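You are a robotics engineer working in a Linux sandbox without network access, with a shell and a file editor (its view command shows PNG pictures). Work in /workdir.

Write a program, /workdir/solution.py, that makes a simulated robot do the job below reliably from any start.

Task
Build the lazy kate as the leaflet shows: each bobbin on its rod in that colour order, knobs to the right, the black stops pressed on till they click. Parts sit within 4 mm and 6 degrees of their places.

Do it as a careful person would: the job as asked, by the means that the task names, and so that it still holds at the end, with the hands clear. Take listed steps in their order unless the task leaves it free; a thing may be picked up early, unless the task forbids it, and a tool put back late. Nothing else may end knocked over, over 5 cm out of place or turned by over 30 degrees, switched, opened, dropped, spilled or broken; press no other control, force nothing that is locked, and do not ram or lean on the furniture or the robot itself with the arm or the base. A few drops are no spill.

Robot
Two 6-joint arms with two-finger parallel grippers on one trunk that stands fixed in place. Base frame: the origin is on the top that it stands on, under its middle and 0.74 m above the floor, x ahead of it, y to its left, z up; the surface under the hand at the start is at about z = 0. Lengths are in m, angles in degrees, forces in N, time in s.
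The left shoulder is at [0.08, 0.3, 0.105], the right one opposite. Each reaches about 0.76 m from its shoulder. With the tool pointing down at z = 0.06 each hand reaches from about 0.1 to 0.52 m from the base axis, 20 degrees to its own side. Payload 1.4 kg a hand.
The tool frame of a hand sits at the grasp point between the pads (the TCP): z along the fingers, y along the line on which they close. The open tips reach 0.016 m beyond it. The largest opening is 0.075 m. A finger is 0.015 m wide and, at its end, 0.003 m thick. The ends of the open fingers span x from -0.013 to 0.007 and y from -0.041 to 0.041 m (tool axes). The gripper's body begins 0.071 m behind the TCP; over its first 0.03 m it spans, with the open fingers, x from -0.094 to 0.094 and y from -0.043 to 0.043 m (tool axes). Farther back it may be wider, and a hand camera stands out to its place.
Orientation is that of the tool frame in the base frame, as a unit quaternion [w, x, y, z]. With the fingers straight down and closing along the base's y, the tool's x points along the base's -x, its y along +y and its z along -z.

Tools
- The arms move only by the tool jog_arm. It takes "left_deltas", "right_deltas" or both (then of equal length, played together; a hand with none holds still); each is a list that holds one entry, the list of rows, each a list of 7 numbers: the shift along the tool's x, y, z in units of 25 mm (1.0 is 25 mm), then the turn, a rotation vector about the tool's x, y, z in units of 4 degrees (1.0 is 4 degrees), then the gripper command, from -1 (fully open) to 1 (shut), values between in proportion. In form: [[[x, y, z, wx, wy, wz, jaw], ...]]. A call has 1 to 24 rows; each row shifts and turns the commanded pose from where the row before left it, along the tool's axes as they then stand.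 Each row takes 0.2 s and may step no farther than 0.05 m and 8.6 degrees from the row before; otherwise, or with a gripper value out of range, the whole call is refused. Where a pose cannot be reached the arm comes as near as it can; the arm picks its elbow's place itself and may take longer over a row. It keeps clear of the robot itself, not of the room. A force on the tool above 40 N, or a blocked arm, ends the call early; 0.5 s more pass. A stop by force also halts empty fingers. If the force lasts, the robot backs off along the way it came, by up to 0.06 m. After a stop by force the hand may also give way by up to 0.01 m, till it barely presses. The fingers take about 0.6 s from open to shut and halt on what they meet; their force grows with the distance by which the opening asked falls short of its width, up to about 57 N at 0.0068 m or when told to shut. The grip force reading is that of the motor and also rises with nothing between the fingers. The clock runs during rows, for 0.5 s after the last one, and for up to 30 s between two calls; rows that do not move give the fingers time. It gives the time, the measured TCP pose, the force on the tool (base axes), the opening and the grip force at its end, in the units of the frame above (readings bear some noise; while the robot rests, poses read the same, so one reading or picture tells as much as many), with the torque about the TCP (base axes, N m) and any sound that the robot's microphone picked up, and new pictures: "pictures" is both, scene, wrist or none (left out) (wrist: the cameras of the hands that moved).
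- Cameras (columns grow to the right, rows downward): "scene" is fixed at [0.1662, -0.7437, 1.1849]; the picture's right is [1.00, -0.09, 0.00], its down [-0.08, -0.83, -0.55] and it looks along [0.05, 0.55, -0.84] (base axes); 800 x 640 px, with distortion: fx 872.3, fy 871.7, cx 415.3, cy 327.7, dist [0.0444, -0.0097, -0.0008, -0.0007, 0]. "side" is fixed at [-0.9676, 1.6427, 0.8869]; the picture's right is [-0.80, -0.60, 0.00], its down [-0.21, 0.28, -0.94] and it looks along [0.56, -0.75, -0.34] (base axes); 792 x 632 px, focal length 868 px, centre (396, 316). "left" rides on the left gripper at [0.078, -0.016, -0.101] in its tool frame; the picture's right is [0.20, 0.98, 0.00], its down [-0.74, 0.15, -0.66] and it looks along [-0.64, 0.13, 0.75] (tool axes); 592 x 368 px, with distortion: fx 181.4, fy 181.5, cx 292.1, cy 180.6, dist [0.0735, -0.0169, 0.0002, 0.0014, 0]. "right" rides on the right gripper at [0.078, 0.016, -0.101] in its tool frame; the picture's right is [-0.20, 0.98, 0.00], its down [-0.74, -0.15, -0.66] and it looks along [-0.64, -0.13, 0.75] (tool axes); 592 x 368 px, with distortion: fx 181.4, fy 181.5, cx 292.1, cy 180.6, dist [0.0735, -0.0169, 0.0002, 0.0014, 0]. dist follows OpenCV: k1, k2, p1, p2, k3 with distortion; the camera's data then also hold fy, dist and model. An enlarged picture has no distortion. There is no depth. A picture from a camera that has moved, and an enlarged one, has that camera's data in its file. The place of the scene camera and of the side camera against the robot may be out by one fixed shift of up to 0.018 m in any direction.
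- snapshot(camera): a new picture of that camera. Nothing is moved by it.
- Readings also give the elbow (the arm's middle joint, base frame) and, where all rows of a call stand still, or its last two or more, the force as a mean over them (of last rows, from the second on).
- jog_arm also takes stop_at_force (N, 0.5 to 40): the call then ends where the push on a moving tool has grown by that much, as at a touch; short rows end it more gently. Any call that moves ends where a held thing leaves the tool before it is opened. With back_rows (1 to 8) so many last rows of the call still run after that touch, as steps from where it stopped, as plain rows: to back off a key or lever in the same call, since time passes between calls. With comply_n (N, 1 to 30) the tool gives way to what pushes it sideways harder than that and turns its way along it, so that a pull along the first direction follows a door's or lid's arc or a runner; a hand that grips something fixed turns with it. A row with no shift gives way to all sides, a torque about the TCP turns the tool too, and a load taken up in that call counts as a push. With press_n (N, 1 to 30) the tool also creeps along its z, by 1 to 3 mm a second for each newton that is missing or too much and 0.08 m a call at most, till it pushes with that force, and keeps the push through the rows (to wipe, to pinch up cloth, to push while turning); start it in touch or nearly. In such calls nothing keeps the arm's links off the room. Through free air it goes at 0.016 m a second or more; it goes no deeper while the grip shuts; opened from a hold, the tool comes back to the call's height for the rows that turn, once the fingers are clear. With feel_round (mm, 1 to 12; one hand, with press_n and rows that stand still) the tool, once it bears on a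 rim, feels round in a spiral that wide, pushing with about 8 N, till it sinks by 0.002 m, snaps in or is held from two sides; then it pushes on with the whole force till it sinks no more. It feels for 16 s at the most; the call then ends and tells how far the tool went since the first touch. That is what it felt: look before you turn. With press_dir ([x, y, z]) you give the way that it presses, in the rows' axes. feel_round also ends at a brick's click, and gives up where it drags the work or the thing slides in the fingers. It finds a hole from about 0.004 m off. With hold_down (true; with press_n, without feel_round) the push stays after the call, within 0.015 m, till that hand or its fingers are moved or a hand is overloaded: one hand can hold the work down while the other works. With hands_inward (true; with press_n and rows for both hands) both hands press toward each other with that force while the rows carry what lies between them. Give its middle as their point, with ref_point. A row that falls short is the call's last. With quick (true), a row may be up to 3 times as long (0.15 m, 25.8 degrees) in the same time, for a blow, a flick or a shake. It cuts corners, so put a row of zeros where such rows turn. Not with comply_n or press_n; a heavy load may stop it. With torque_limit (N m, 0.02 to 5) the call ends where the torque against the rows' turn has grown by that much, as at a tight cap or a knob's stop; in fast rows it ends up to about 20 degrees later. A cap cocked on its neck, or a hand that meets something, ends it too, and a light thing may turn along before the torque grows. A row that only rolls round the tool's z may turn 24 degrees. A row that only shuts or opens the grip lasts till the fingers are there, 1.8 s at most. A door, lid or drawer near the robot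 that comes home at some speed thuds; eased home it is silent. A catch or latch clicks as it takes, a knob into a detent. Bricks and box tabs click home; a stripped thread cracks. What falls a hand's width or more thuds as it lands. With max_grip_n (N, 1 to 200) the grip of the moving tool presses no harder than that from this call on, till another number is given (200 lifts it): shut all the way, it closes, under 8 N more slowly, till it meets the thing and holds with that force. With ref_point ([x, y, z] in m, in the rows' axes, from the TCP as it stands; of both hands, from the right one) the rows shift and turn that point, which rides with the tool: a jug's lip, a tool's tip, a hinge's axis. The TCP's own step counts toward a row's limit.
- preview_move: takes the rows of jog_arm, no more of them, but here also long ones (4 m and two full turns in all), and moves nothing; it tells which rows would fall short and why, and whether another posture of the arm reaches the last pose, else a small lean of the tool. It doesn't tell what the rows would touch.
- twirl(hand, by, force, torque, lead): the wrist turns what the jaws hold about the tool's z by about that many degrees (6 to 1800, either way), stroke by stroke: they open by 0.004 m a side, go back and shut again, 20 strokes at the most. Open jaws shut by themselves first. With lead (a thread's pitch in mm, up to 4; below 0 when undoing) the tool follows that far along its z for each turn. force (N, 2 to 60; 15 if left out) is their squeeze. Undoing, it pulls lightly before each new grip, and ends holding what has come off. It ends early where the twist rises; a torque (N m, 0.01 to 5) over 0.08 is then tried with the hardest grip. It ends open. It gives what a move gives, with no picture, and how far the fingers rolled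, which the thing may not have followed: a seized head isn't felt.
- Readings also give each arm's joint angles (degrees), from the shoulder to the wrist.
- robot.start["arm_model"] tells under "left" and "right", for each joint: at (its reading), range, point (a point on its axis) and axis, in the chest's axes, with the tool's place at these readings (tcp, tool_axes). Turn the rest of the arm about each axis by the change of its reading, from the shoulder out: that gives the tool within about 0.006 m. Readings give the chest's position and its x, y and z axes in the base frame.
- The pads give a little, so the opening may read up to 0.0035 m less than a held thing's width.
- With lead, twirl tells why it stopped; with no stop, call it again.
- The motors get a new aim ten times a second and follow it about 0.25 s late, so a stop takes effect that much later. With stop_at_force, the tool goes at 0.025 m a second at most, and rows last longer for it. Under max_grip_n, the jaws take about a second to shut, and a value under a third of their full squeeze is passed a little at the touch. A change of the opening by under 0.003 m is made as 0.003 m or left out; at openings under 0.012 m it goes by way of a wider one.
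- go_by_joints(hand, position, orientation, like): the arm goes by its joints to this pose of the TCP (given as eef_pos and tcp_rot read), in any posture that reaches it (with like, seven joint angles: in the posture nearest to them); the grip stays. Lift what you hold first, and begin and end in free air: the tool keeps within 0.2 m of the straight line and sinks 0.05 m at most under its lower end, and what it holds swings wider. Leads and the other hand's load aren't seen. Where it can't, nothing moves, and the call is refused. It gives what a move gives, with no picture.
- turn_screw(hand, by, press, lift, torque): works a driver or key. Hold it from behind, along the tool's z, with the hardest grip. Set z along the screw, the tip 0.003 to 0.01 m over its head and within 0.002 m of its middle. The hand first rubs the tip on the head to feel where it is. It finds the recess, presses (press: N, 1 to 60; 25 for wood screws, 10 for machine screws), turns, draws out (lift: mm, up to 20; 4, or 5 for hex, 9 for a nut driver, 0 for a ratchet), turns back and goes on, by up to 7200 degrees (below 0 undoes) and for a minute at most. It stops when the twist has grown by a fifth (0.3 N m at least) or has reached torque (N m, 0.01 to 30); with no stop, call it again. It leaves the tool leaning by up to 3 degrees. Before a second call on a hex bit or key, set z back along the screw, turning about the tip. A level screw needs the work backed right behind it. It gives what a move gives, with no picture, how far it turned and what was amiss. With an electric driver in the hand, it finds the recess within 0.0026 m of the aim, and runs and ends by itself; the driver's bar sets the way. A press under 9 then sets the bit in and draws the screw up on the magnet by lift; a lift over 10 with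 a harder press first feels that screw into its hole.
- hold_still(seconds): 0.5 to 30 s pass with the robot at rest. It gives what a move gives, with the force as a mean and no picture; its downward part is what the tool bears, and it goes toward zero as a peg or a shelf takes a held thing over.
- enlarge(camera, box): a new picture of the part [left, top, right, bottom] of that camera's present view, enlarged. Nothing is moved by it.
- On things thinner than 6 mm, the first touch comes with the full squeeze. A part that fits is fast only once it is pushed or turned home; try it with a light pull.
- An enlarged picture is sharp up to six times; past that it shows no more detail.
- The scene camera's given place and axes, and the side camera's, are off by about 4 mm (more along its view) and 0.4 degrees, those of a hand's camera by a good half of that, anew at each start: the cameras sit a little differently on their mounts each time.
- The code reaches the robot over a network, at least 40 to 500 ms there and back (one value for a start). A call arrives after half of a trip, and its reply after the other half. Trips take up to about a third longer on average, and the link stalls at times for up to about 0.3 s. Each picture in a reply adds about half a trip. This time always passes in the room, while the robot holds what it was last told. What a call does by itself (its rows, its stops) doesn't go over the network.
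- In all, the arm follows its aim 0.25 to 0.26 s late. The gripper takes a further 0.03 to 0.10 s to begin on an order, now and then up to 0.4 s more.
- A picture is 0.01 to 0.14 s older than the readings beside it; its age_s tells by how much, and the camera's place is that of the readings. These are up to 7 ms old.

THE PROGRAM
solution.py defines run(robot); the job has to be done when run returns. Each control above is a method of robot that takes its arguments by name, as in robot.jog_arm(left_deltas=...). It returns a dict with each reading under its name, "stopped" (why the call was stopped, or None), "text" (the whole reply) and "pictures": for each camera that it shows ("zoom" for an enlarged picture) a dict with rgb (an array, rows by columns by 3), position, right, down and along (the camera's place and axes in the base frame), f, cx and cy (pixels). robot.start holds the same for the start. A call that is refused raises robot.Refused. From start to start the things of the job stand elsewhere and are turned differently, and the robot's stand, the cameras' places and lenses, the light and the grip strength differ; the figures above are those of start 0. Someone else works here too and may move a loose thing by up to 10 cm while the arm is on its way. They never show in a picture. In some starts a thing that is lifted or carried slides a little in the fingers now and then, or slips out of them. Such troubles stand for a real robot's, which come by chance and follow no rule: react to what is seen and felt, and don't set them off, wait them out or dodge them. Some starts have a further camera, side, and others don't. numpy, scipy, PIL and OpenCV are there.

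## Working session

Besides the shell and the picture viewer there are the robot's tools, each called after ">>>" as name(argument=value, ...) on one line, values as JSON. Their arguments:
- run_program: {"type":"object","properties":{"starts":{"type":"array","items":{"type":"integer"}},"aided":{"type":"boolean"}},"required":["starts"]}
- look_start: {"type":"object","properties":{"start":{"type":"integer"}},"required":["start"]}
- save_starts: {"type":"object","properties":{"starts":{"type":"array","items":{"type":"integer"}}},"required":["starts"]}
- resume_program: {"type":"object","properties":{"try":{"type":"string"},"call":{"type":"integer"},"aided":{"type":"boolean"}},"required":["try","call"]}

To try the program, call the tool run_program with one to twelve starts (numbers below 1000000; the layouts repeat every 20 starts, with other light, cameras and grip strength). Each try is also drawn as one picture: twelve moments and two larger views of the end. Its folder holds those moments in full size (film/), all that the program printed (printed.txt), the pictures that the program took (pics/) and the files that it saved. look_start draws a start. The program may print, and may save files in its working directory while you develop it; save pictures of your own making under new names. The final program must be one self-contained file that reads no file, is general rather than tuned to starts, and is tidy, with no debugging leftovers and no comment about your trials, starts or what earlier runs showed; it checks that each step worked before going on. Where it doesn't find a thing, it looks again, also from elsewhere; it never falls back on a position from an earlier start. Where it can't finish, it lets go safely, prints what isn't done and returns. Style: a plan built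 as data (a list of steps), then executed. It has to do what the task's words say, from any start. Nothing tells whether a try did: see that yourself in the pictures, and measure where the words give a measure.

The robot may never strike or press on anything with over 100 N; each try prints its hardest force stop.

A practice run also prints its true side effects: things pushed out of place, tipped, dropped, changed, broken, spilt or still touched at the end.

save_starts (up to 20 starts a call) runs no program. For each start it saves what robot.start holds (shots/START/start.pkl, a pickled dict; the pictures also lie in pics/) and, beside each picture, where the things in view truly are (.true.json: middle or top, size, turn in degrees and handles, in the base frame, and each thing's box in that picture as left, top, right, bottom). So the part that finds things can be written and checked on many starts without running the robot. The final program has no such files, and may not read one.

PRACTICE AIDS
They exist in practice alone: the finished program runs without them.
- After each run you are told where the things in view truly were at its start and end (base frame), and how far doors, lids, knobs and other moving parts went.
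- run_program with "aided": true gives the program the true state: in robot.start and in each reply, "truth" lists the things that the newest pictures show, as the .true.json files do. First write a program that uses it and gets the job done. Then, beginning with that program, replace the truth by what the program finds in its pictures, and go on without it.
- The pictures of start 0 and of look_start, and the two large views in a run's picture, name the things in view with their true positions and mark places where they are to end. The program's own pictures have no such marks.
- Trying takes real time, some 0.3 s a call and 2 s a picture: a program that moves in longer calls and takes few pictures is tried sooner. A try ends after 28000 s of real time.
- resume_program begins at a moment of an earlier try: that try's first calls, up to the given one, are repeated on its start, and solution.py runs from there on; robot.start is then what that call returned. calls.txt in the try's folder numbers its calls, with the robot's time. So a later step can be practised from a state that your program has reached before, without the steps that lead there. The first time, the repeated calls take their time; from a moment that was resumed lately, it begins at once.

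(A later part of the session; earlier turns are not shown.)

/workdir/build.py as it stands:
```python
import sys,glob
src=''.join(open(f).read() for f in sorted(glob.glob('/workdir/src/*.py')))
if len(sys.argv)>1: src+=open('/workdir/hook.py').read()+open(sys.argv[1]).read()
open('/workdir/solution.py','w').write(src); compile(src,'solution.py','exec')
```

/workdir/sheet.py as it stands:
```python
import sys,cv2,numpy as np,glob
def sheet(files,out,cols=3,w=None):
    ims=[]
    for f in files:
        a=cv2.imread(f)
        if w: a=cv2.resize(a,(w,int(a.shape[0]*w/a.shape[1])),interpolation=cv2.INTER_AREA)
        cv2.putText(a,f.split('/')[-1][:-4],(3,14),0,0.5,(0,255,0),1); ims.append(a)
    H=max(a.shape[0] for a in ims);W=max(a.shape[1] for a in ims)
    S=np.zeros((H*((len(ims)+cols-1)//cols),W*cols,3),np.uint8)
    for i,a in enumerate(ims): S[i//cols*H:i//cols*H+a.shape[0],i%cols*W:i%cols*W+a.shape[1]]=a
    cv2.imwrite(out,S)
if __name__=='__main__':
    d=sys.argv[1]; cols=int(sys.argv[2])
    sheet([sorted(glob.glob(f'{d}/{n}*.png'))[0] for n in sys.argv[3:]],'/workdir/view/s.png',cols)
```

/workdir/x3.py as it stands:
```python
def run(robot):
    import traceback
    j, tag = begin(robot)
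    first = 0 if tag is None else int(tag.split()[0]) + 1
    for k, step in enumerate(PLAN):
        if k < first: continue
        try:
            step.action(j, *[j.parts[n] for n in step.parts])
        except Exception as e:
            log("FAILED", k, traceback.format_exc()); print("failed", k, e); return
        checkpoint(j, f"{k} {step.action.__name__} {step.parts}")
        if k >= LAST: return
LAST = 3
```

View /workdir/runs/008_start13/film.png

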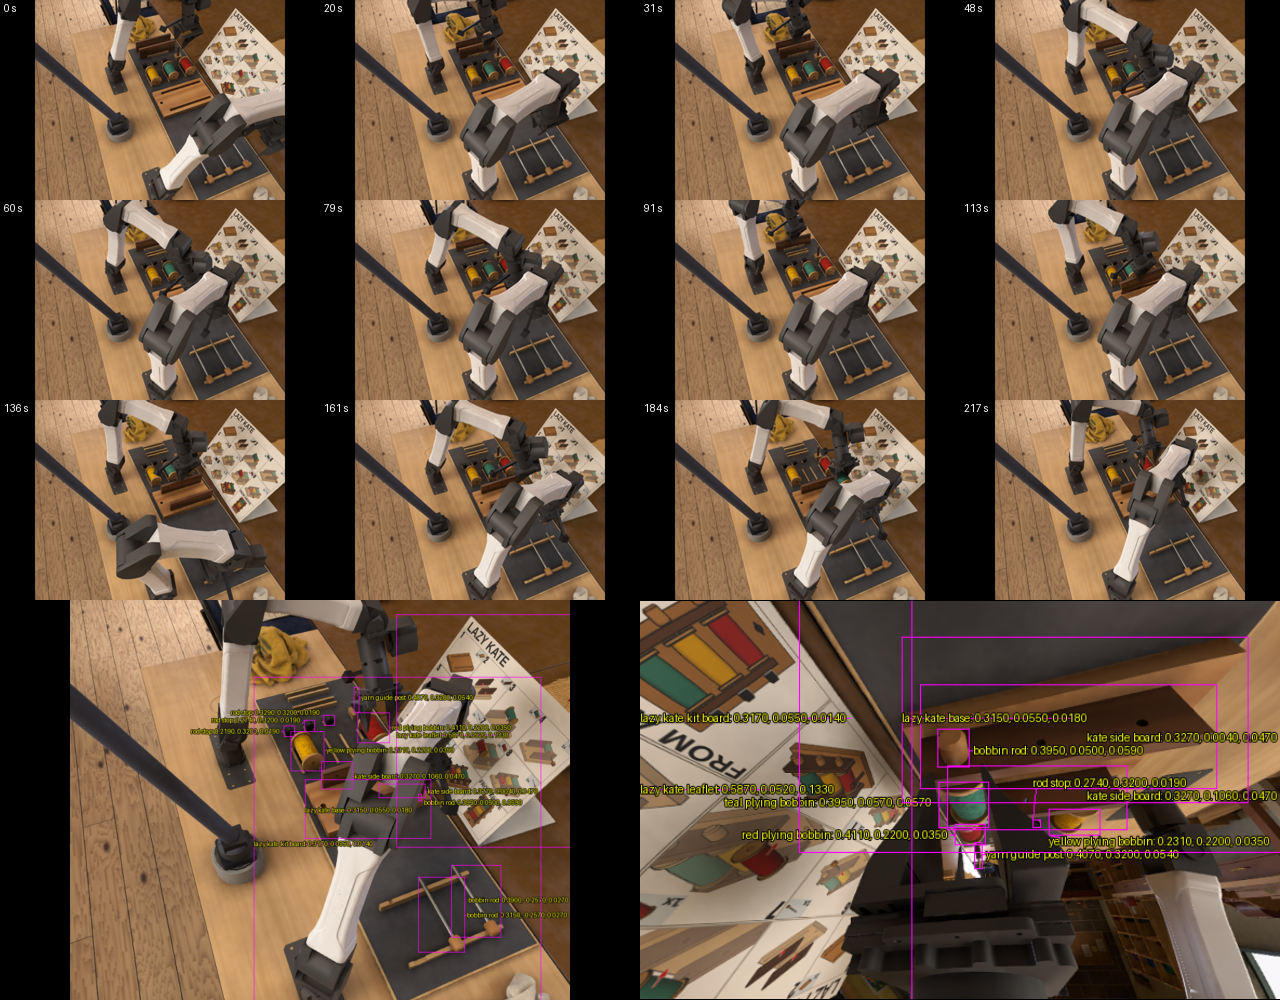

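```bash
cd /workdir && head -14 runs/008_start14/log.txt | cut -c1-200; ls runs/008_start14/fit | head -30; python3 sheet.py runs/008_start14/fit 2 013_0 013_1 017_0 023_0 026_0 026_1; echo "008_start13 143" > resume.txt; sed -i 's/^LAST = 3/LAST = 9/' x3.py; python3 build.py x3.py
```

```text
#0 fit 1.0s surprise 3.0 bas:123/194 redbob:37/64
#0 fit 3.8s surprise 3.0 bas:217/320 pos:49/73
#1 t=12.3  | l9 at [318.9 159.8 132.5] off [ -81.  -126.9   -6.4    3.    -8.7   -2.3] F [ 2.9 -1.1  0.8] w 74.9
#2 t=16.1  | r13 at [ 318.7 -119.6   94.7] off [-83.  182.6 -31.9   1.1   0.3   1.4] F [ 0.2 -0.4  1.2] w 30.6
#4 fit 1.2s surprise 4.2 bas:335/366 farsto:13/20
#5 fit 0.1s surprise 3.8 bas:244/262
#6 t=21.3  | r14 at [ 307.4 -359.   132.4] off [  -1.2 -239.    37.1    0.3  -11.    -0.2] F [ 2.3 -1.3  1.6] w 30.6
#7 t=25.0  | l14 at [310.6 -78.9  92.1] off [  -1.7 -240.3  -41.    -0.4  -11.1   -0.7] F [ 3.1 -6.2  1.5] w 29.9
#9 fit 0.9s surprise 4.8 bas:283/359 lefboa:11/20 farsto:6/16
#10 fit 0.1s surprise 2.3 bas:213/226
=== checkpoint 10 0 find_kit [] t=25.0 real=60
#11 t=30.9  | l17 at [287.5 235.2  98.4] off [-31.6 315.    6.2   0.1  -6.5   0.4] F [ 0.8  0.2 -0.8] w 25.9
#13 fit 1.1s surprise 3.6 bas:43/48
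#14 t=34.2  | l7 at [288.9 234.5  55.9] off [  0.3   0.6 -45.2   0.3   0.3   0.2] F [-1.8 -0.8 -0.6] w 25.9
000_0scene.png
000_1left.png
000_2right.png
004_0right.png
004_1left.png
005_0right.png
009_0left.png
009_1right.png
010_0left.png
013_0left.png
013_1left.png
017_0left.png
023_0left.png
023_1right.png
026_0left.png
026_1right.png
033_0left.png
033_1right.png
040_0left.png
040_1right.png
046_0left.png
046_1right.png
```

View /workdir/view/s.png

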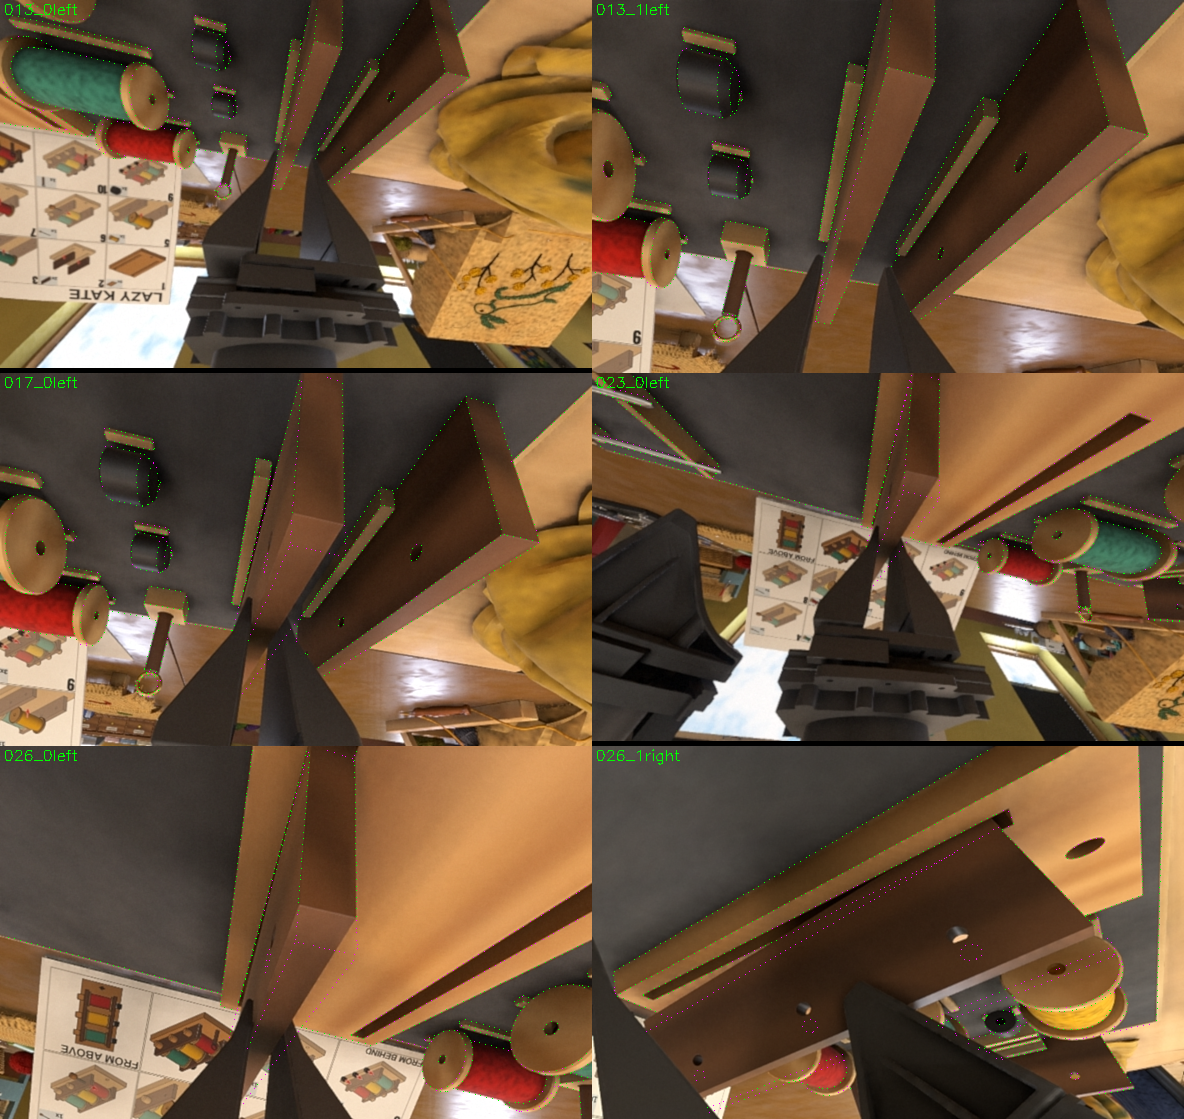

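>>> resume_program(try="008_start13", call=143, aided=true)

```text
start 13: the program ran to its end; ended at 629 s after 317 calls; force stops 0; side effects: kate guide is still touched; picture: runs/009_start13/film.png
truly, at the start (base frame, m): kate side board middle [0.317, 0.39, 0.039], turned -90.0 degrees; kate side board middle [0.317, 0.45, 0.039], turned -90.0 degrees; red plying bobbin middle [0.411, 0.22, 0.035], turned 0.0 degrees; bobbin rod middle [0.242, -0.258, 0.027], turned -178.0 degrees; yellow plying bobbin middle [0.231, 0.22, 0.035], turned 0.0 degrees; bobbin rod middle [0.317, -0.258, 0.027], turned -178.0 degrees; teal plying bobbin middle [0.321, 0.22, 0.035], turned 0.0 degrees; bobbin rod middle [0.392, -0.258, 0.027], turned -178.0 degrees; yarn guide post middle [0.407, 0.32, 0.054], turned -90.0 degrees; rod stop middle [0.219, 0.32, 0.019], turned 0.0 degrees; rod stop middle [0.274, 0.32, 0.019], turned 0.0 degrees; rod stop middle [0.329, 0.32, 0.019], turned 0.0 degrees; cream napkin middle [0.327, -0.492, 0.022], its own corners [[0.408, -0.422, 0.001], [0.369, -0.543, 0.001], [0.342, -0.607, 0.001], [0.297, -0.437, 0.045]], 24% lying open; lazy kate base middle [0.315, 0.055, 0.018], turned -90.0 degrees; lazy kate kit board middle [0.317, 0.055, 0.014], turned -90.0 degrees; lazy kate leaflet middle [0.587, 0.052, 0.133], turned -93.0 degrees
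truly, at the end (base frame, m): kate side board middle [0.326, 0.005, 0.047], turned -90.0 degrees; kate side board middle [0.327, 0.107, 0.047], turned -90.0 degrees; red plying bobbin middle [0.259, 0.054, 0.056], turned 7.0 degrees; bobbin rod middle [0.395, 0.048, 0.059], turned 179.0 degrees; yellow plying bobbin middle [0.327, 0.054, 0.057], turned -1.0 degrees; bobbin rod middle [0.327, 0.049, 0.059], turned 179.0 degrees; teal plying bobbin middle [0.394, 0.054, 0.057], turned -1.0 degrees; bobbin rod middle [0.259, 0.021, 0.058], turned 171.0 degrees; yarn guide post middle [0.206, 0.052, 0.171], turned -92.0 degrees; rod stop middle [0.261, 0.125, 0.038], turned 0.0 degrees; rod stop middle [0.328, 0.125, 0.058], turned -1.0 degrees; rod stop middle [0.396, 0.124, 0.058], turned -1.0 degrees; lazy kate base middle [0.315, 0.056, 0.018], turned -90.0 degrees; lazy kate kit board middle [0.317, 0.055, 0.014], turned -90.0 degrees; lazy kate leaflet middle [0.587, 0.052, 0.133], turned -93.0 degrees; cream napkin middle [0.327, -0.492, 0.022], its own corners [[0.408, -0.422, 0.001], [0.369, -0.543, 0.001], [0.342, -0.607, 0.001], [0.297, -0.437, 0.045]], 24% lying open
failed 9 the post couldn't be lined up
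```

```bash
cd /workdir && sed -e 's/ off \[[^]]*\]//g' runs/009_start13/log.txt | cut -c1-200 | sed -n '60,215p'
```

```text
home [-0.1  0.   0.3 -0.5 -0.   0.6] [ 0.1  1.9 -0.9  1.   0.   0.5]
#213 t=309.2  | r2 at [330.6 -29.6  69.9] F [-1.6 -2.7 -0.8] w 34.1
#214 t=310.7  | r4 at [330.7 -29.5  99.1] F [ 0.4  0.4 -1.9] w 34.1
#216 fit 0.6s surprise 3.2 bas:539/579 rigboa:233/262 lefboa:217/268 teabob:60/81 yelbob:94/157 redbob:51/80 farrod:65/82 midrod:71/84 nearod:17/25
released [-0.  -0.4 -0.1 -0.5 -0.   0.2] [ 0.1  2.2 -0.8  1.1  0.   0.5]
=== checkpoint 216 4 thread ['yellow bobbin', 'middle rod'] t=310.7 real=765
#217 t=316.8  | r18 at [ 383.2 -339.5   69.9] F [ 0.3 -0.8  2.1] w 37.0
#219 fit 0.6s surprise 2.8 bas:25/32
#220 t=319.8  | r5 at [ 382.4 -340.4   40.6] F [-0.4 -0.1  1.1] w 37.0
#221 t=320.7  | r1 at [ 380.6 -341.1   37.7] F [ 1.4 -0.7  0.7] w 37.0
#222 t=322.0  | r2 at [ 380.4 -341.8   37.4] F [-2.4  0.7 -1. ] w 20.0
#223 t=323.5  | r4 at [ 382.7 -341.8   62. ] F [ 1.2 -0.3 -1.7] w 20.0
#224 fit 0.5s surprise 2.2 bas:25/27 nearod:105/135
#225 t=327.9  | l12 at [254.6  41.9 120.1] F [-0.6  3.4 -2. ] w 5.3
#226 t=331.2  | r12 at [ 256.3 -176.4   70.1] F [ 0.7  0.5 -0.2] w 20.0
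#228 fit 0.8s surprise 3.1 bas:95/103 rigboa:56/61 lefboa:53/59 teabob:16/17 yelbob:60/72 nearod:96/131
#229 t=334.2  | r4 at [ 257.1 -163.5   70.4] F [-0.9 -1.4 -0.7] w 20.0
#231 fit 0.5s surprise 5.2 bas:178/191 rigboa:120/132 lefboa:12/16 teabob:26/41 yelbob:92/148 farrod:41/48 midrod:13/19 nearod:177/245
#232 t=336.4  | r1 at [ 257.3 -161.2   70.3] F [ 2.2  0.2 -0.7] w 20.0
#233 t=337.3  | r1 at [ 258.1 -161.7   70.9] F [1.8 1.1 0.8] w 20.0
#234 t=338.2  | r1 at [ 258.  -161.7   71.7] F [2.3 2.  0.8] w 20.0
#235 t=339.1  | r1 at [ 257.5 -160.9   71.6] F [ 0.2  0.  -0.1] w 20.0
#236 t=340.0  | r1 at [ 257.5 -161.    71.5] F [0.1 0.2 0.7] w 20.0
#238 fit 0.5s surprise 2.6 bas:177/195 rigboa:117/136 lefboa:11/16 teabob:28/42 yelbob:107/148 farrod:42/54 midrod:14/19 nearod:181/251
#239 t=342.1  | r1 at [ 256.1 -161.2   70.9] F [ 1.9  0.3 -1.3] w 20.0
#240 t=344.2  | r7 at [ 255.8 -149.1   70.9] F [-1.2 -2.3 -1.9] w 20.0
#242 fit 0.5s surprise 2.8 bas:190/210 rigboa:123/139 teabob:24/40 yelbob:116/153 farrod:58/62 midrod:15/20 nearod:178/256
started [  -1.3 -121.    -0.3    0.1   -0.    -0.1]
#243 t=349.4  | l15 at [423.8 216.   85.5] F [0.2 0.5 1.4] w 58.3
#245 fit 1.2s surprise 2.1 bas:193/209 rigboa:25/30 lefboa:106/124 teabob:17/19 pos:97/280
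#246 t=353.6  | l8 at [422.8 217.8  34.3] F [1.1 0.4 1.1] w 58.3
#247 t=354.5  | l1 at [422.6 217.2  33.8] F [-2.3 -0.1 -0.4] w 58.3
#248 t=355.4  | l1 at [421.9 216.7  33.6] F [1.7 0.9 0. ] w 58.3
#249 t=356.4  | l1 at [422.2 216.5  33.8] F [-1.9 -0.8 -0.9] w 58.3
#250 t=358.2  | l2 at [421.9 215.5  33.1] F [ 1.5 -0.7 -0.1] w 42.0
#251 t=359.8  | l4 at [423.  217.   55.5] F [ 0.   0.5 -1.9] w 42.0
#252 fit 1.5s surprise 3.0 bas:85/91 rigboa:27/29 lefboa:38/45 teabob:23/27 redbob:113/172 pos:112/290
#253 t=365.8  | l15 at [264.2  58.9 107.8] F [ 1.2 -1.   0.6] w 42.0
#255 fit 1.4s surprise 2.8 bas:241/282 rigboa:38/46 lefboa:121/146 teabob:55/67 yelbob:37/51 redbob:85/109 farrod:50/56 nearod:56/81
#256 t=368.9  | l1 at [264.1  57.8 108. ] F [ 2.7 -2.2  1.7] w 42.0
#257 t=369.8  | l1 at [264.7  56.7 109.1] F [-1.2  1.4 -2.6] w 42.0
#259 fit 0.7s surprise 3.3 bas:225/265 rigboa:41/48 lefboa:121/146 teabob:59/66 yelbob:31/49 redbob:89/110 farrod:50/56 nearod:52/80
#260 t=372.1  | l1 at [263.9  56.7 109.1] F [ 1.2  0.7 -0.5] w 42.0
#261 t=375.1  | l11 at [265.8  55.4  59.1] F [-0.1 -0.6  0.6] w 42.0
#263 fit 1.0s surprise 2.3 bas:331/371 rigboa:27/35 lefboa:144/159 teabob:36/47 yelbob:12/35 redbob:37/55 farrod:44/48 midrod:10/16 nearod:52/82
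#264 t=377.7  | l1 at [264.9  55.8  57.9] F [-0.7  0.2  0.9] w 42.0
#265 t=378.6  | l1 at [263.9  55.7  57.4] F [ 1.2 -0.5  1.1] w 42.0
#267 fit 0.7s surprise 2.8 bas:334/374 rigboa:29/37 lefboa:144/158 teabob:37/50 yelbob:12/36 redbob:40/51 farrod:45/48 midrod:8/16 nearod:56/85
#268 t=380.9  | l1 at [264.3  56.5  57. ] F [ 3.5 -0.7 -0.1] w 42.0
#269 t=381.8  | l1 at [264.3  56.5  57. ] F [ 2.3 -1.1 -0.3] w 42.0
#270 t=382.8  | l1 at [264.   56.1  57.5] F [ 0.7 -0.4 -1.2] w 42.0
#271 t=387.0  | r17 at [259.4 -85.   72.2] F [-1.9 -2.6 -1.8] w 20.0
#273 fit 1.1s surprise 3.0 bas:400/461 rigboa:105/124 lefboa:141/157 teabob:54/72 yelbob:17/38 redbob:56/73 farrod:67/74 midrod:48/58 nearod:80/96
threaded 15 [  0.3 -57.5  -0.    0.4   0.    0.4] [ 0.1  0.2 -0.5  0.1  0.   0.1]
#274 t=390.0  | l2 at [264.1  54.9  59.4] F [-0.7  0.7 -0.4] w 56.1
#275 t=391.7  | l5 at [264.6  56.8 106.3] F [ 1.1 -0.9 -1.9] w 56.1
#276 t=394.3  | l8 at [270.9 176.6 101.6] F [ 1.4 -0.6  1.2] w 56.1
#277 t=396.4  | r7 at [259.4 -61.9  71.4] F [-1.3 -3.4  0.5] w 20.0
#279 fit 1.1s surprise 4.4 bas:490/531 rigboa:151/181 lefboa:114/135 teabob:50/57 yelbob:31/45 redbob:90/107 farrod:73/81 midrod:67/86 nearod:76/92
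before second [ -0.4 -34.5  -0.3   0.1   0.    0.2] [ 0.   1.5 -2.7 -1.3  0.  -0.2]
#280 t=401.4  | r12 at [258.7 -48.2  71. ] F [ -1.  -10.7   5.1] w 20.0
#282 fit 1.2s surprise 6.1 bas:474/524 rigboa:152/194 lefboa:59/138 teabob:55/63 yelbob:32/47 redbob:96/110 farrod:68/84 midrod:80/95 nearod:55/87
home [ -0.4 -23.8  -1.6  -3.6   0.   -0.6] [ 0.2  1.7 -2.9 -1.4  0.  -0.2]
#283 t=404.5  | r2 at [261.2 -29.7  70.5] F [-1.3 -2.5 -1.1] w 34.1
#284 t=406.1  | r4 at [258.9 -46.8  99.4] F [ 1.2  1.  -1.5] w 34.1
#286 fit 1.3s surprise 6.1 bas:496/539 rigboa:190/214 lefboa:79/183 teabob:74/80 yelbob:43/64 redbob:111/168 farrod:63/77 midrod:69/84 nearod:82/100
released [ -0.4 -24.5   0.2  -2.5   0.   -0.2] [ 0.   2.  -2.8 -1.4  0.  -0. ]
=== checkpoint 286 5 thread ['red bobbin', 'near rod'] t=406.1 real=1014
#287 t=411.5  | r9 at [396.8 -31.1 102.8] F [-4.2 -3.5 -1.9] w 37.0
#288 fit 0.6s surprise 2.6 bas:176/201 rigboa:88/121 lefboa:14/61 teabob:47/61 yelbob:40/66 redbob:56/74 farrod:51/65 midrod:57/73
#289 t=414.4  | r6 at [395.5 -32.8  71.3] F [-1.8 -1.6 -0.4] w 37.0
#290 t=415.4  | r1 at [396.  -32.6  70.3] F [-0.2 -0.2  0.7] w 37.0
#291 t=416.3  | r1 at [395.6 -31.9  70. ] F [-0.2 -0.7  0.9] w 37.0
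#292 t=417.3  | r1 at [396.6 -32.1  69.4] F [-3.8 -2.8 -1.2] w 37.0
#293 t=418.6  | r2 at [396.6 -32.7  69.4] F [1.2 1.  1.6] w 20.0
#294 t=422.8  | l11 at [344.7 323.1  61. ] F [ 0.1 -0.6  1.9] w 36.1
#296 fit 1.0s surprise 2.6 bas:37/50 pos:35/51
#297 t=426.2  | l5 at [344.2 322.9  31.8] F [-1.6 -0.3  1.6] w 36.1
#298 t=427.1  | l1 at [343.6 323.   30.4] F [-0.8  0.7  1.4] w 36.1
#299 t=428.4  | l2 at [342.8 322.3  29.2] F [-2.1 -0.3 -0.3] w 20.2
#300 t=429.9  | l4 at [342.8 323.3  53. ] F [-0.8 -0.4 -1.5] w 20.2
#301 fit 0.7s surprise 2.6 bas:107/114 farsto:83/88
#302 t=433.9  | l10 at [403.3 160.1  68. ] F [-3.3  1.2 -0.6] w 20.2
#304 fit 1.3s surprise 2.6 bas:288/307 rigboa:56/68 lefboa:122/175 teabob:61/67 yelbob:34/87 redbob:31/42 farsto:95/115
#305 t=437.4  | l4 at [402.9 143.7  67.8] F [-2.3  1.6 -1.1] w 20.2
#306 fit 0.4s surprise 2.9 bas:188/189 rigboa:37/40 lefboa:66/99 teabob:50/53 yelbob:28/70 farsto:70/86
#307 t=439.1  | l1 at [402.2 142.4  68.2] F [-1.1  0.8  0.4] w 20.2
#308 t=440.1  | l1 at [404.  141.3  69. ] F [-4.8  1.7 -0.7] w 20.2
#309 fit 0.3s surprise 1.5 bas:192/194 rigboa:41/42 lefboa:77/99 teabob:51/53 yelbob:34/73 farsto:69/86
#310 t=441.6  | l1 at [403.8 141.3  68.8] F [ 2.5 -0.2  1.7] w 20.2
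=== checkpoint 310 stop lined up t=441.6 real=1122
#311 t=443.4  | l5 at [403.  132.5  69.8] F [-1.5  2.6 -0.7] w 20.2
#312 t=444.5  | l2 at [402.5 131.4  69.5] F [-2.3  2.3 -0.4] w 20.2 | r2 at [395.6 -30.9  69.6] F [-3.8 -4.  -0.3] w 20.0
#313 t=445.6  | l2 at [402.8 127.3  69.4] F [ 0.1  0.9 -0.6] w 20.2 | r2 at [395.6 -29.6  69.1] F [-3.5 -5.5  0.4] w 20.0
#314 t=446.8  | l2 at [402.5 126.4  68.7] F [-2.7  2.8 -0.3] w 20.2 | r2 at [395.8 -29.6  69.2] F [-3.9 -5.6  1.2] w 20.0
#315 t=447.9  | l2 at [402.5 125.9  68.2] F [-2.5  4.7 -0.3] w 20.2 | r2 at [395.7 -29.2  69. ] F [-4.3 -6.7  1. ] w 20.0
#316 t=449.0  | l2 at [402.2 125.3  68.6] F [-3.5  5.2 -0.2] w 20.2 | r2 at [395.5 -28.8  69.1] F [-4.8 -7.1  2.7] w 20.0
#317 t=450.1  | l2 at [402.2 124.7  68.7] F [-3.1  6.9  1.1] w 20.2 | r2 at [395.6 -28.4  69.1] F [-5.1 -9.4  2.7] w 20.0
#318 t=451.3  | l2 at [402.2 124.4  68.9] F [-3.6  8.4  0.6] w 20.2 | r2 at [395.6 -27.8  69.1] F [-4.9 -9.2  3.7] w 20.0
#319 t=452.4  | l2 at [402. 124.  69.] F [-2.1  9.   4. ] w 20.2 | r2 at [395.4 -27.5  69. ] F [ -4.4 -10.8   5. ] w 20.0
#320 t=453.6  | l2 at [401.5 123.5  69.4] F [-2.3 10.2  2.7] w 20.2 | r2 at [395.1 -27.4  69. ] F [-3.2 -9.9  5.2] w 20.0
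#321 t=454.7  | l2 at [401.5 123.1  69.7] F [-2.5 11.2  3.6] w 20.2 | r2 at [395.  -26.9  68.9] F [ -3.3 -12.    6.1] w 20.0
#322 fit 0.8s surprise 3.3 bas:203/208 rigboa:18/23 lefboa:88/102 teabob:56/61 yelbob:26/56 farsto:72/87
pressed [ 0.2  3.7 -0.7  5.8  0.1  1.4] [ 0.3 -0.6 -0.6  0.2  0.   0.1]
#323 t=457.9  | l7 at [403.2 124.5  67.9] F [3.3 1.3 4.6] w 20.2 | r7 at [396.3 -35.1  70. ] F [4.2 2.9 1. ] w 20.0
#324 t=459.2  | l2 at [402.4 122.8  67.2] F [-1.9  1.9  0.8] w 34.3
#325 t=460.6  | l3 at [404.3 125.3  94.5] F [-1.9 -0.4 -1.2] w 34.3
#326 t=461.9  | r2 at [396.2 -34.9  70.2] F [ 1.2  1.3 -0.4] w 34.1
#327 t=463.4  | r4 at [397.  -32.4  99. ] F [-0.1 -1.6 -1.5] w 34.1
#328 fit 0.7s surprise 6.0 bas:203/214 rigboa:50/59 lefboa:119/138 teabob:34/91 yelbob:52/101 farsto:90/96
released [-0.   1.6 -1.4  0.3 -0.  -0.1] [ 0.3 -0.6 -0.6  0.2  0.   0.1]
=== checkpoint 328 6 press_stop ['far stop', 'far rod'] t=463.4 real=1193
#329 t=467.0  | r6 at [328.8 -28.4 101.6] F [3.  3.4 1.1] w 37.0
#330 fit 0.7s surprise 4.2 bas:203/239 rigboa:123/162 lefboa:21/36 teabob:17/40 yelbob:41/62 redbob:46/65 farrod:24/62 midrod:58/65 nearod:55/98
#331 t=469.8  | r5 at [328.4 -28.5  72.9] F [0.8 1.8 1.5] w 37.0
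#332 t=470.7  | r1 at [328.4 -29.5  68.8] F [2.7 2.8 0. ] w 37.0
#333 t=471.7  | r1 at [328.5 -29.1  69.3] F [ 0.8  0.3 -0.8] w 37.0
#334 t=472.6  | r1 at [328.6 -29.4  69.5] F [ 0.1 -0.3 -0.8] w 37.0
#335 t=474.0  | r2 at [328.4 -29.2  69.8] F [-2.2 -0.6  0.1] w 20.0
#336 t=478.0  | l14 at [291.7 326.   61. ] F [0.2 0.1 0.4] w 34.3
#338 fit 0.7s surprise 2.5 bas:24/31
#339 t=481.2  | l5 at [289.5 324.3  30.1] F [1.2 1.6 0.5] w 34.3
#340 t=482.1  | l1 at [289.  324.1  29.8] F [ 0.  -0.4  0.9] w 34.3
#341 t=483.4  | l2 at [287.4 324.2  29.6] F [-0.2  0.2  0.4] w 20.2
#342 t=485.0  | l4 at [288.9 324.3  54. ] F [-1.5  0.6 -0.7] w 20.2
#343 fit 0.4s surprise 1.6 bas:85/92 midsto:80/86
#344 t=488.6  | l10 at [334.6 162.   68.7] F [-2.7  1.6 -0.8] w 20.2
#346 fit 0.9s surprise 1.9 bas:343/361 rigboa:44/48 lefboa:190/212 yelbob:43/64 redbob:43/82 farsto:94/112 midsto:95/114
#347 t=491.7  | l4 at [335.7 144.8  68.5] F [-0.2  0.2 -0.1] w 20.2
#348 fit 0.6s surprise 1.4 bas:245/253 rigboa:38/39 lefboa:138/153 yelbob:33/51 redbob:32/70 farsto:79/91 midsto:72/86
#349 t=493.5  | l1 at [336.5 143.1  69.9] F [-1.5  1.2 -0.4] w 20.2
#350 t=494.4  | l1 at [336.7 143.1  70. ] F [-2.8  1.3 -2.1] w 20.2
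#351 t=495.3  | l1 at [336.1 143.2  70.2] F [-1.8 -0.4 -0.6] w 20.2
#352 fit 0.3s surprise 2.2 bas:253/256 rigboa:34/39 lefboa:139/152 yelbob:28/54 redbob:39/77 farsto:74/91 midsto:69/87
=== checkpoint 352 stop lined up t=495.3 real=1290
#353 t=497.7  | l5 at [334.4 135.   70.8] F [-2.   1.7 -1.1] w 20.2
#354 t=498.8  | l2 at [334.5 133.6  70.7] F [-2.   2.3 -2.3] w 20.2 | r2 at [328.1 -27.9  69.8] F [-3.5 -3.3  0.4] w 20.0
#355 t=500.0  | l2 at [334.6 129.5  70.8] F [-2.   1.2 -1.6] w 20.2 | r2 at [327.4 -25.5  70.1] F [-3.  -2.5  0.6] w 20.0
#356 t=501.1  | l2 at [334.3 128.4  70. ] F [-1.5  3.4 -1.1] w 20.2 | r2 at [327.6 -25.   69.8] F [-2.1 -4.6 -0.6] w 20.0
#357 t=502.2  | l2 at [334.  128.   69.9] F [-2.   4.9 -0.6] w 20.2 | r2 at [327.4 -24.6  69.4] F [-2.5 -8.   2.6] w 20.0
#358 t=503.4  | l2 at [334.  127.6  69.8] F [-1.6  6.2  1.1] w 20.2 | r2 at [327.2 -24.4  69.3] F [-0.8 -7.5  2.5] w 20.0
#359 t=504.5  | l2 at [333.9 127.2  70. ] F [-2.3  7.5  1.5] w 20.2 | r2 at [327.2 -24.2  69.1] F [-2.6 -8.6  3. ] w 20.0
#360 t=505.6  | l2 at [333.5 126.3  70. ] F [-1.6  9.2  3.5] w 20.2 | r2 at [326.9 -24.3  68.6] F [-3.  -9.9  5.2] w 20.0
#361 t=506.7  | l2 at [333.4 126.   70.1] F [-0.2 10.2  4.3] w 20.2 | r2 at [326.9 -23.8  68.9] F [-2.  -9.8  4.4] w 20.0
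#362 t=507.9  | l2 at [333.1 125.4  70.3] F [-0.6  9.9  5.2] w 20.2 | r2 at [326.7 -23.7  68.8] F [ -2.3 -11.2   5.7] w 20.0
#363 t=509.0  | l2 at [333.  125.   70.4] F [-0.9 11.4  5.5] w 20.2 | r2 at [326.5 -23.5  68.7] F [ -2.  -11.5   6.9] w 20.0
#364 fit 0.9s surprise 4.1 bas:258/268 lefboa:143/152 teabob:11/30 yelbob:36/60 redbob:26/61 farsto:86/93 midsto:68/85
pressed [-0.   3.4 -1.1  5.8  0.1  1.3] [ 0.2 -0.2 -0.5 -0.1  0.  -0.1]
#365 t=512.4  | l7 at [335.1 127.1  69. ] F [0.9 0.8 4.7] w 20.2 | r7 at [328.  -29.5  69.8] F [2.5 3.9 1.8] w 20.0
#366 t=513.7  | l2 at [335.4 125.6  68.6] F [ 0.6 -0.3  1.7] w 34.3
#367 t=515.0  | l3 at [336.6 127.   94.9] F [-0.1  0.4 -2.4] w 34.3
#368 t=516.3  | r2 at [327.7 -30.   69.7] F [ 0.6  0.9 -0.9] w 34.1
#369 t=517.6  | r3 at [326.3 -31.6  97.2] F [-0.3 -0.4 -1.7] w 34.1
#370 fit 0.7s surprise 6.3 bas:256/265 rigboa:51/58 lefboa:162/183 teabob:24/61 yelbob:49/94 redbob:53/102 farsto:81/88 midsto:88/94
released [ 0.7  2.5 -1.7  0.3 -0.  -0.6] [ 0.2 -0.2 -0.5 -0.1  0.  -0.1]
=== checkpoint 370 7 press_stop ['middle stop', 'middle rod'] t=517.6 real=1371
```

```bash
cd /workdir && ls runs/009_start13 | head -30; sed -n '140,147p;308,322p' runs/009_start13/calls.txt | cut -c1-250; sed -e 's/ off \[[^]]*\]//g' runs/009_start13/log.txt | cut -c1-200 | sed -n '38,60p'; sed -e 's/ off \[[^]]*\]//g' runs/009_start13/log.txt | cut -c1-200 | grep -A60 "checkpoint 4.. 8" | head -40
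```

```text
calls.txt
film
film.png
fit
log.txt
pics
printed.txt
solution.py
start.pkl
state_216.pkl
state_286.pkl
state_310.pkl
state_328.pkl
state_352.pkl
state_370.pkl
state_395.pkl
state_413.pkl
140 214.7 s jog_arm
141 216.3 s jog_arm
142 216.5 s enlarge
143 216.8 s enlarge
144 222.0 s jog_arm
145 222.3 s snapshot
146 222.7 s enlarge
147 225.4 s jog_arm
308 440.1 s jog_arm
309 440.3 s enlarge
310 441.6 s jog_arm
311 443.4 s jog_arm
312 444.5 s jog_arm
313 445.6 s jog_arm
314 446.8 s jog_arm
315 447.9 s jog_arm
316 449.0 s jog_arm
317 450.1 s jog_arm
318 451.3 s jog_arm
319 452.4 s jog_arm
320 453.6 s jog_arm
321 454.7 s jog_arm
322 454.9 s enlarge
#188 t=274.3  | l1 at [333.4  55.4 110.8] F [-0.2 -0.3 -2.4] w 42.5
#189 t=277.2  | l11 at [330.9  55.8  60.3] F [ 0.9 -0.4  1.5] w 42.5
#191 fit 0.9s surprise 2.2 bas:361/394 rigboa:45/69 lefboa:228/251 teabob:32/33 yelbob:40/56 farrod:8/16 midrod:64/91
#192 t=279.6  | l1 at [331.6  56.1  59.2] F [-3.4  1.5 -0.4] w 42.5
#193 t=280.6  | l1 at [333.   54.4  60.2] F [-0.2 -0.6  0.5] w 42.5
#194 t=281.5  | l1 at [332.8  53.8  59.9] F [-2.2  1.3 -1. ] w 42.5
#195 t=282.4  | l1 at [333.1  54.5  59.9] F [ 1.6 -1.6 -0.1] w 42.5
#196 t=283.4  | l1 at [333.   54.6  59.8] F [ 1.  -1.1  0. ] w 42.5
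#198 fit 0.4s surprise 4.0 bas:354/387 rigboa:41/67 lefboa:225/247 teabob:34/35 yelbob:42/58 farrod:8/16 midrod:66/94
#199 t=285.4  | l1 at [331.5  55.3  58.5] F [ 0.2  0.2 -1.3] w 42.5
#200 t=286.4  | l1 at [332.2  55.5  59.7] F [-2.4  0.6 -2.1] w 42.5
#201 t=290.5  | r17 at [327.1 -88.9  70.2] F [-2.3 -2.5 -1. ] w 20.0
#203 fit 1.6s surprise 2.8 bas:422/464 rigboa:123/163 lefboa:231/250 teabob:35/35 yelbob:56/70 farrod:43/55 midrod:80/96
threaded 15 [ -0.8 -60.1  -0.1   0.2   0.    0.1] [ 0.1 -0.   0.  -0.1  0.  -0.1]
#204 t=294.1  | l2 at [332.3  54.9  59.5] F [-0.7 -0.5  0.3] w 56.3
#205 t=295.9  | l5 at [334.9  57.  108.8] F [ 2.3 -1.4 -1.6] w 56.3
#206 t=298.4  | l8 at [336.7 175.4 101.8] F [-0.3  0.1  2. ] w 56.3
#207 t=300.6  | r7 at [328.9 -64.   70.6] F [-2.6 -3.7 -0.8] w 20.0
#209 fit 1.5s surprise 4.9 bas:496/521 rigboa:168/218 lefboa:199/223 teabob:32/39 yelbob:65/110 redbob:46/68 farrod:61/74 midrod:73/88
before second [ -0.1 -35.4   0.1   0.1   0.    0.1] [ 0.2  2.2 -0.9  1.2  0.   0.4]
#210 t=305.9  | r12 at [329.7 -29.1  70.2] F [-2.6 -3.2 -1.4] w 20.0
#212 fit 1.2s surprise 3.7 bas:533/561 rigboa:201/238 lefboa:202/227 teabob:41/56 yelbob:60/115 redbob:47/69 farrod:74/82 midrod:51/68 nearod:16/24
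home [-0.1  0.   0.3 -0.5 -0.   0.6] [ 0.1  1.9 -0.9  1.   0.   0.5]
=== checkpoint 413 8 press_stop ['near stop', 'near rod'] t=573.0 real=1556
#414 t=577.9  | l14 at [425.4 307.6 123.4] F [-4.3  0.5 -1. ] w 26.2
#416 fit 0.8s surprise 2.2 bas:54/64 lefboa:21/22 neasto:4/20 pos:99/170
#417 t=582.0  | l9 at [422.9 307.1  62. ] F [0.6 0.1 1.7] w 26.2
#418 t=582.9  | l1 at [422.8 307.3  61.6] F [-0.4  0.2  1.1] w 26.2
#419 t=583.8  | l1 at [422.8 307.3  61.6] F [-1.2  0.8  1.2] w 26.2
#420 t=584.7  | l1 at [419.9 308.3  60.9] F [ 3.6 -0.7  0.7] w 26.2
#421 t=585.7  | l1 at [420.4 307.4  61. ] F [-0.4 -0.3 -0.6] w 26.2
#422 t=586.7  | l1 at [420.4 307.4  61.1] F [-1.1  0.4 -0.4] w 26.2
#423 t=588.0  | l2 at [421.3 307.   61.2] F [ 3.7 -0.8  0.1] w 10.8
#424 t=589.5  | l4 at [423.7 306.9  83.8] F [ 0.7 -0.9 -0.8] w 10.8
#425 fit 0.3s surprise 2.0 bas:21/25 pos:65/139
#426 t=592.0  | r5 at [214.6 -89.4  93.6] F [0.5 1.9 0.6] w 4.2
#427 t=599.9  | l24 at [215.5  53.8 180.4] F [-0.2 -0.5  1.8] w 10.8 <left hand out of reach, approached as far as the arm can: row 24 (row 24: the arm would meet the other arm; short by 0.014 m and 2
#428 t=600.8  | l3 at [215.5  53.9 180.4] F [0.5 0.6 1.9] w 10.8 <left hand out of reach, approached as far as the arm can: row 1 (row 1: the arm would meet the other arm; short by 0.023 m and 4.0 deg
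#429 t=602.9  | l9 at [211.7  50.7 180.8] F [-2.7  1.5 -2.4] w 10.8 <left hand out of reach, approached as far as the arm can: row 6 (row 6: the arm would meet the other arm; short by 0.012 m and 2.0 
#431 fit 0.9s surprise 3.4 bas:177/208 rigboa:76/84 lefboa:48/86 teabob:38/79 yelbob:37/69 redbob:40/69 farrod:28/35 midrod:29/31 nearod:15/38 farsto:24/26 midsto:22/26 neasto:0/18 pos:23/49
#432 t=605.4  | l19 at [210.7  49.3 178.7] F [-0.2 -0.5  1.2] w 10.8 <left hand out of reach, approached as far as the arm can: row 1 (row 1: the arm would meet the other arm; short by 0.004 m and 1.0
#434 fit 0.5s surprise 5.2 bas:260/347 rigboa:97/120 lefboa:57/90 yelbob:57/135 redbob:81/199 midrod:24/27 nearod:23/86 neasto:0/20 pos:22/23
#435 t=607.5  | l24 at [209.7  48.9 178.7] F [ 0.  -0.5  1. ] w 10.8 <left hand out of reach, approached as far as the arm can: row 1 (row 1: the arm would meet the other arm; short by 0.005 m and 1.0
#436 t=608.4  | l24 at [209.7  48.9 178.6] F [-0.2 -1.1  0.9] w 10.8 <left hand out of reach, approached as far as the arm can: row 1 (row 1: the arm would meet the other arm; short by 0.004 m and 1.0
#437 t=609.4  | l24 at [209.7  48.9 178.6] F [ 0.1 -0.5  1.5] w 10.8 <left hand out of reach, approached as far as the arm can: row 1 (row 1: the arm would meet the other arm; short by 0.004 m and 1.0
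#438 t=610.3  | l24 at [209.7  48.9 178.6] F [ 0.6 -1.1  0.1] w 10.8 <left hand out of reach, approached as far as the arm can: row 1 (row 1: the arm would meet the other arm; short by 0.004 m and 1.0
#439 t=611.2  | l24 at [209.7  48.9 178.6] F [-0.4  0.   1.8] w 10.8 <left hand out of reach, approached as far as the arm can: row 1 (row 1: the arm would meet the other arm; short by 0.004 m and 1.0
#441 fit 0.6s surprise 2.6 bas:263/349 rigboa:95/117 lefboa:63/92 yelbob:59/134 redbob:86/199 midrod:25/29 nearod:24/82 neasto:0/16 pos:21/22
#442 t=613.4  | l24 at [209.6  48.9 178.5] F [ 0.3 -0.2  0.1] w 10.8 <left hand out of reach, approached as far as the arm can: row 1 (row 1: the arm would meet the other arm; short by 0.004 m and 1.0
#443 t=614.3  | l24 at [209.6  48.9 178.5] F [-0.6 -0.5  0.1] w 10.8 <left hand out of reach, approached as far as the arm can: row 1 (row 1: the arm would meet the other arm; short by 0.004 m and 1.0
#444 t=615.3  | l24 at [209.6  48.9 178.5] F [ 0.9 -0.4  0.3] w 10.8 <left hand out of reach, approached as far as the arm can: row 1 (row 1: the arm would meet the other arm; short by 0.004 m and 1.0
#445 t=616.2  | l24 at [209.6  48.9 178.5] F [-0.5 -0.1  1.3] w 10.8 <left hand out of reach, approached as far as the arm can: row 1 (row 1: the arm would meet the other arm; short by 0.005 m and 1.0
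#446 t=617.1  | l24 at [209.6  48.9 178.4] F [-0.5 -0.7 -0.6] w 10.8 <left hand out of reach, approached as far as the arm can: row 1 (row 1: the arm would meet the other arm; short by 0.004 m and 1.0
#448 fit 0.6s surprise 2.2 bas:264/353 rigboa:92/119 lefboa:65/92 yelbob:59/134 redbob:91/202 midrod:23/28 nearod:27/84 neasto:0/22 pos:22/23
#449 t=619.4  | l24 at [209.5  48.9 178.4] F [-0.4 -0.5  0.4] w 10.8 <left hand out of reach, approached as far as the arm can: row 1 (row 1: the arm would meet the other arm; short by 0.004 m and 1.0
#450 t=620.3  | l24 at [209.5  48.9 178.4] F [ 0.4 -0.9 -0.1] w 10.8 <left hand out of reach, approached as far as the arm can: row 1 (row 1: the arm would meet the other arm; short by 0.004 m and 1.0
#451 t=621.3  | l24 at [209.5  48.9 178.4] F [-0.2  0.   0.2] w 10.8 <left hand out of reach, approached as far as the arm can: row 1 (row 1: the arm would meet the other arm; short by 0.004 m and 1.0
#452 t=622.2  | l24 at [209.5  48.9 178.4] F [-0.1 -0.7 -0.5] w 10.8 <left hand out of reach, approached as far as the arm can: row 1 (row 1: the arm would meet the other arm; short by 0.004 m and 1.0
#453 t=623.1  | l24 at [209.5  48.9 178.4] F [ 0.3 -1.1 -0.3] w 10.8 <left hand out of reach, approached as far as the arm can: row 1 (row 1: the arm would meet the other arm; short by 0.004 m and 1.0
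#455 fit 0.5s surprise 1.7 bas:260/349 rigboa:95/121 lefboa:67/92 yelbob:59/135 redbob:91/201 midrod:24/28 nearod:24/82 neasto:0/22 pos:22/23
#456 t=625.3  | l24 at [209.5  48.9 178.4] F [-0.1  0.1  0.8] w 10.8 <left hand out of reach, approached as far as the arm can: row 1 (row 1: the arm would meet the other arm; short by 0.004 m and 1.0
#457 t=626.2  | l24 at [209.5  48.9 178.4] F [-0.4  0.4  0. ] w 10.8 <left hand out of reach, approached as far as the arm can: row 1 (row 1: the arm would meet the other arm; short by 0.004 m and 1.0
#458 t=627.2  | l24 at [209.5  48.9 178.4] F [ 0.4  0.  -0.4] w 10.8 <left hand out of reach, approached as far as the arm can: row 1 (row 1: the arm would meet the other arm; short by 0.004 m and 1.0
```

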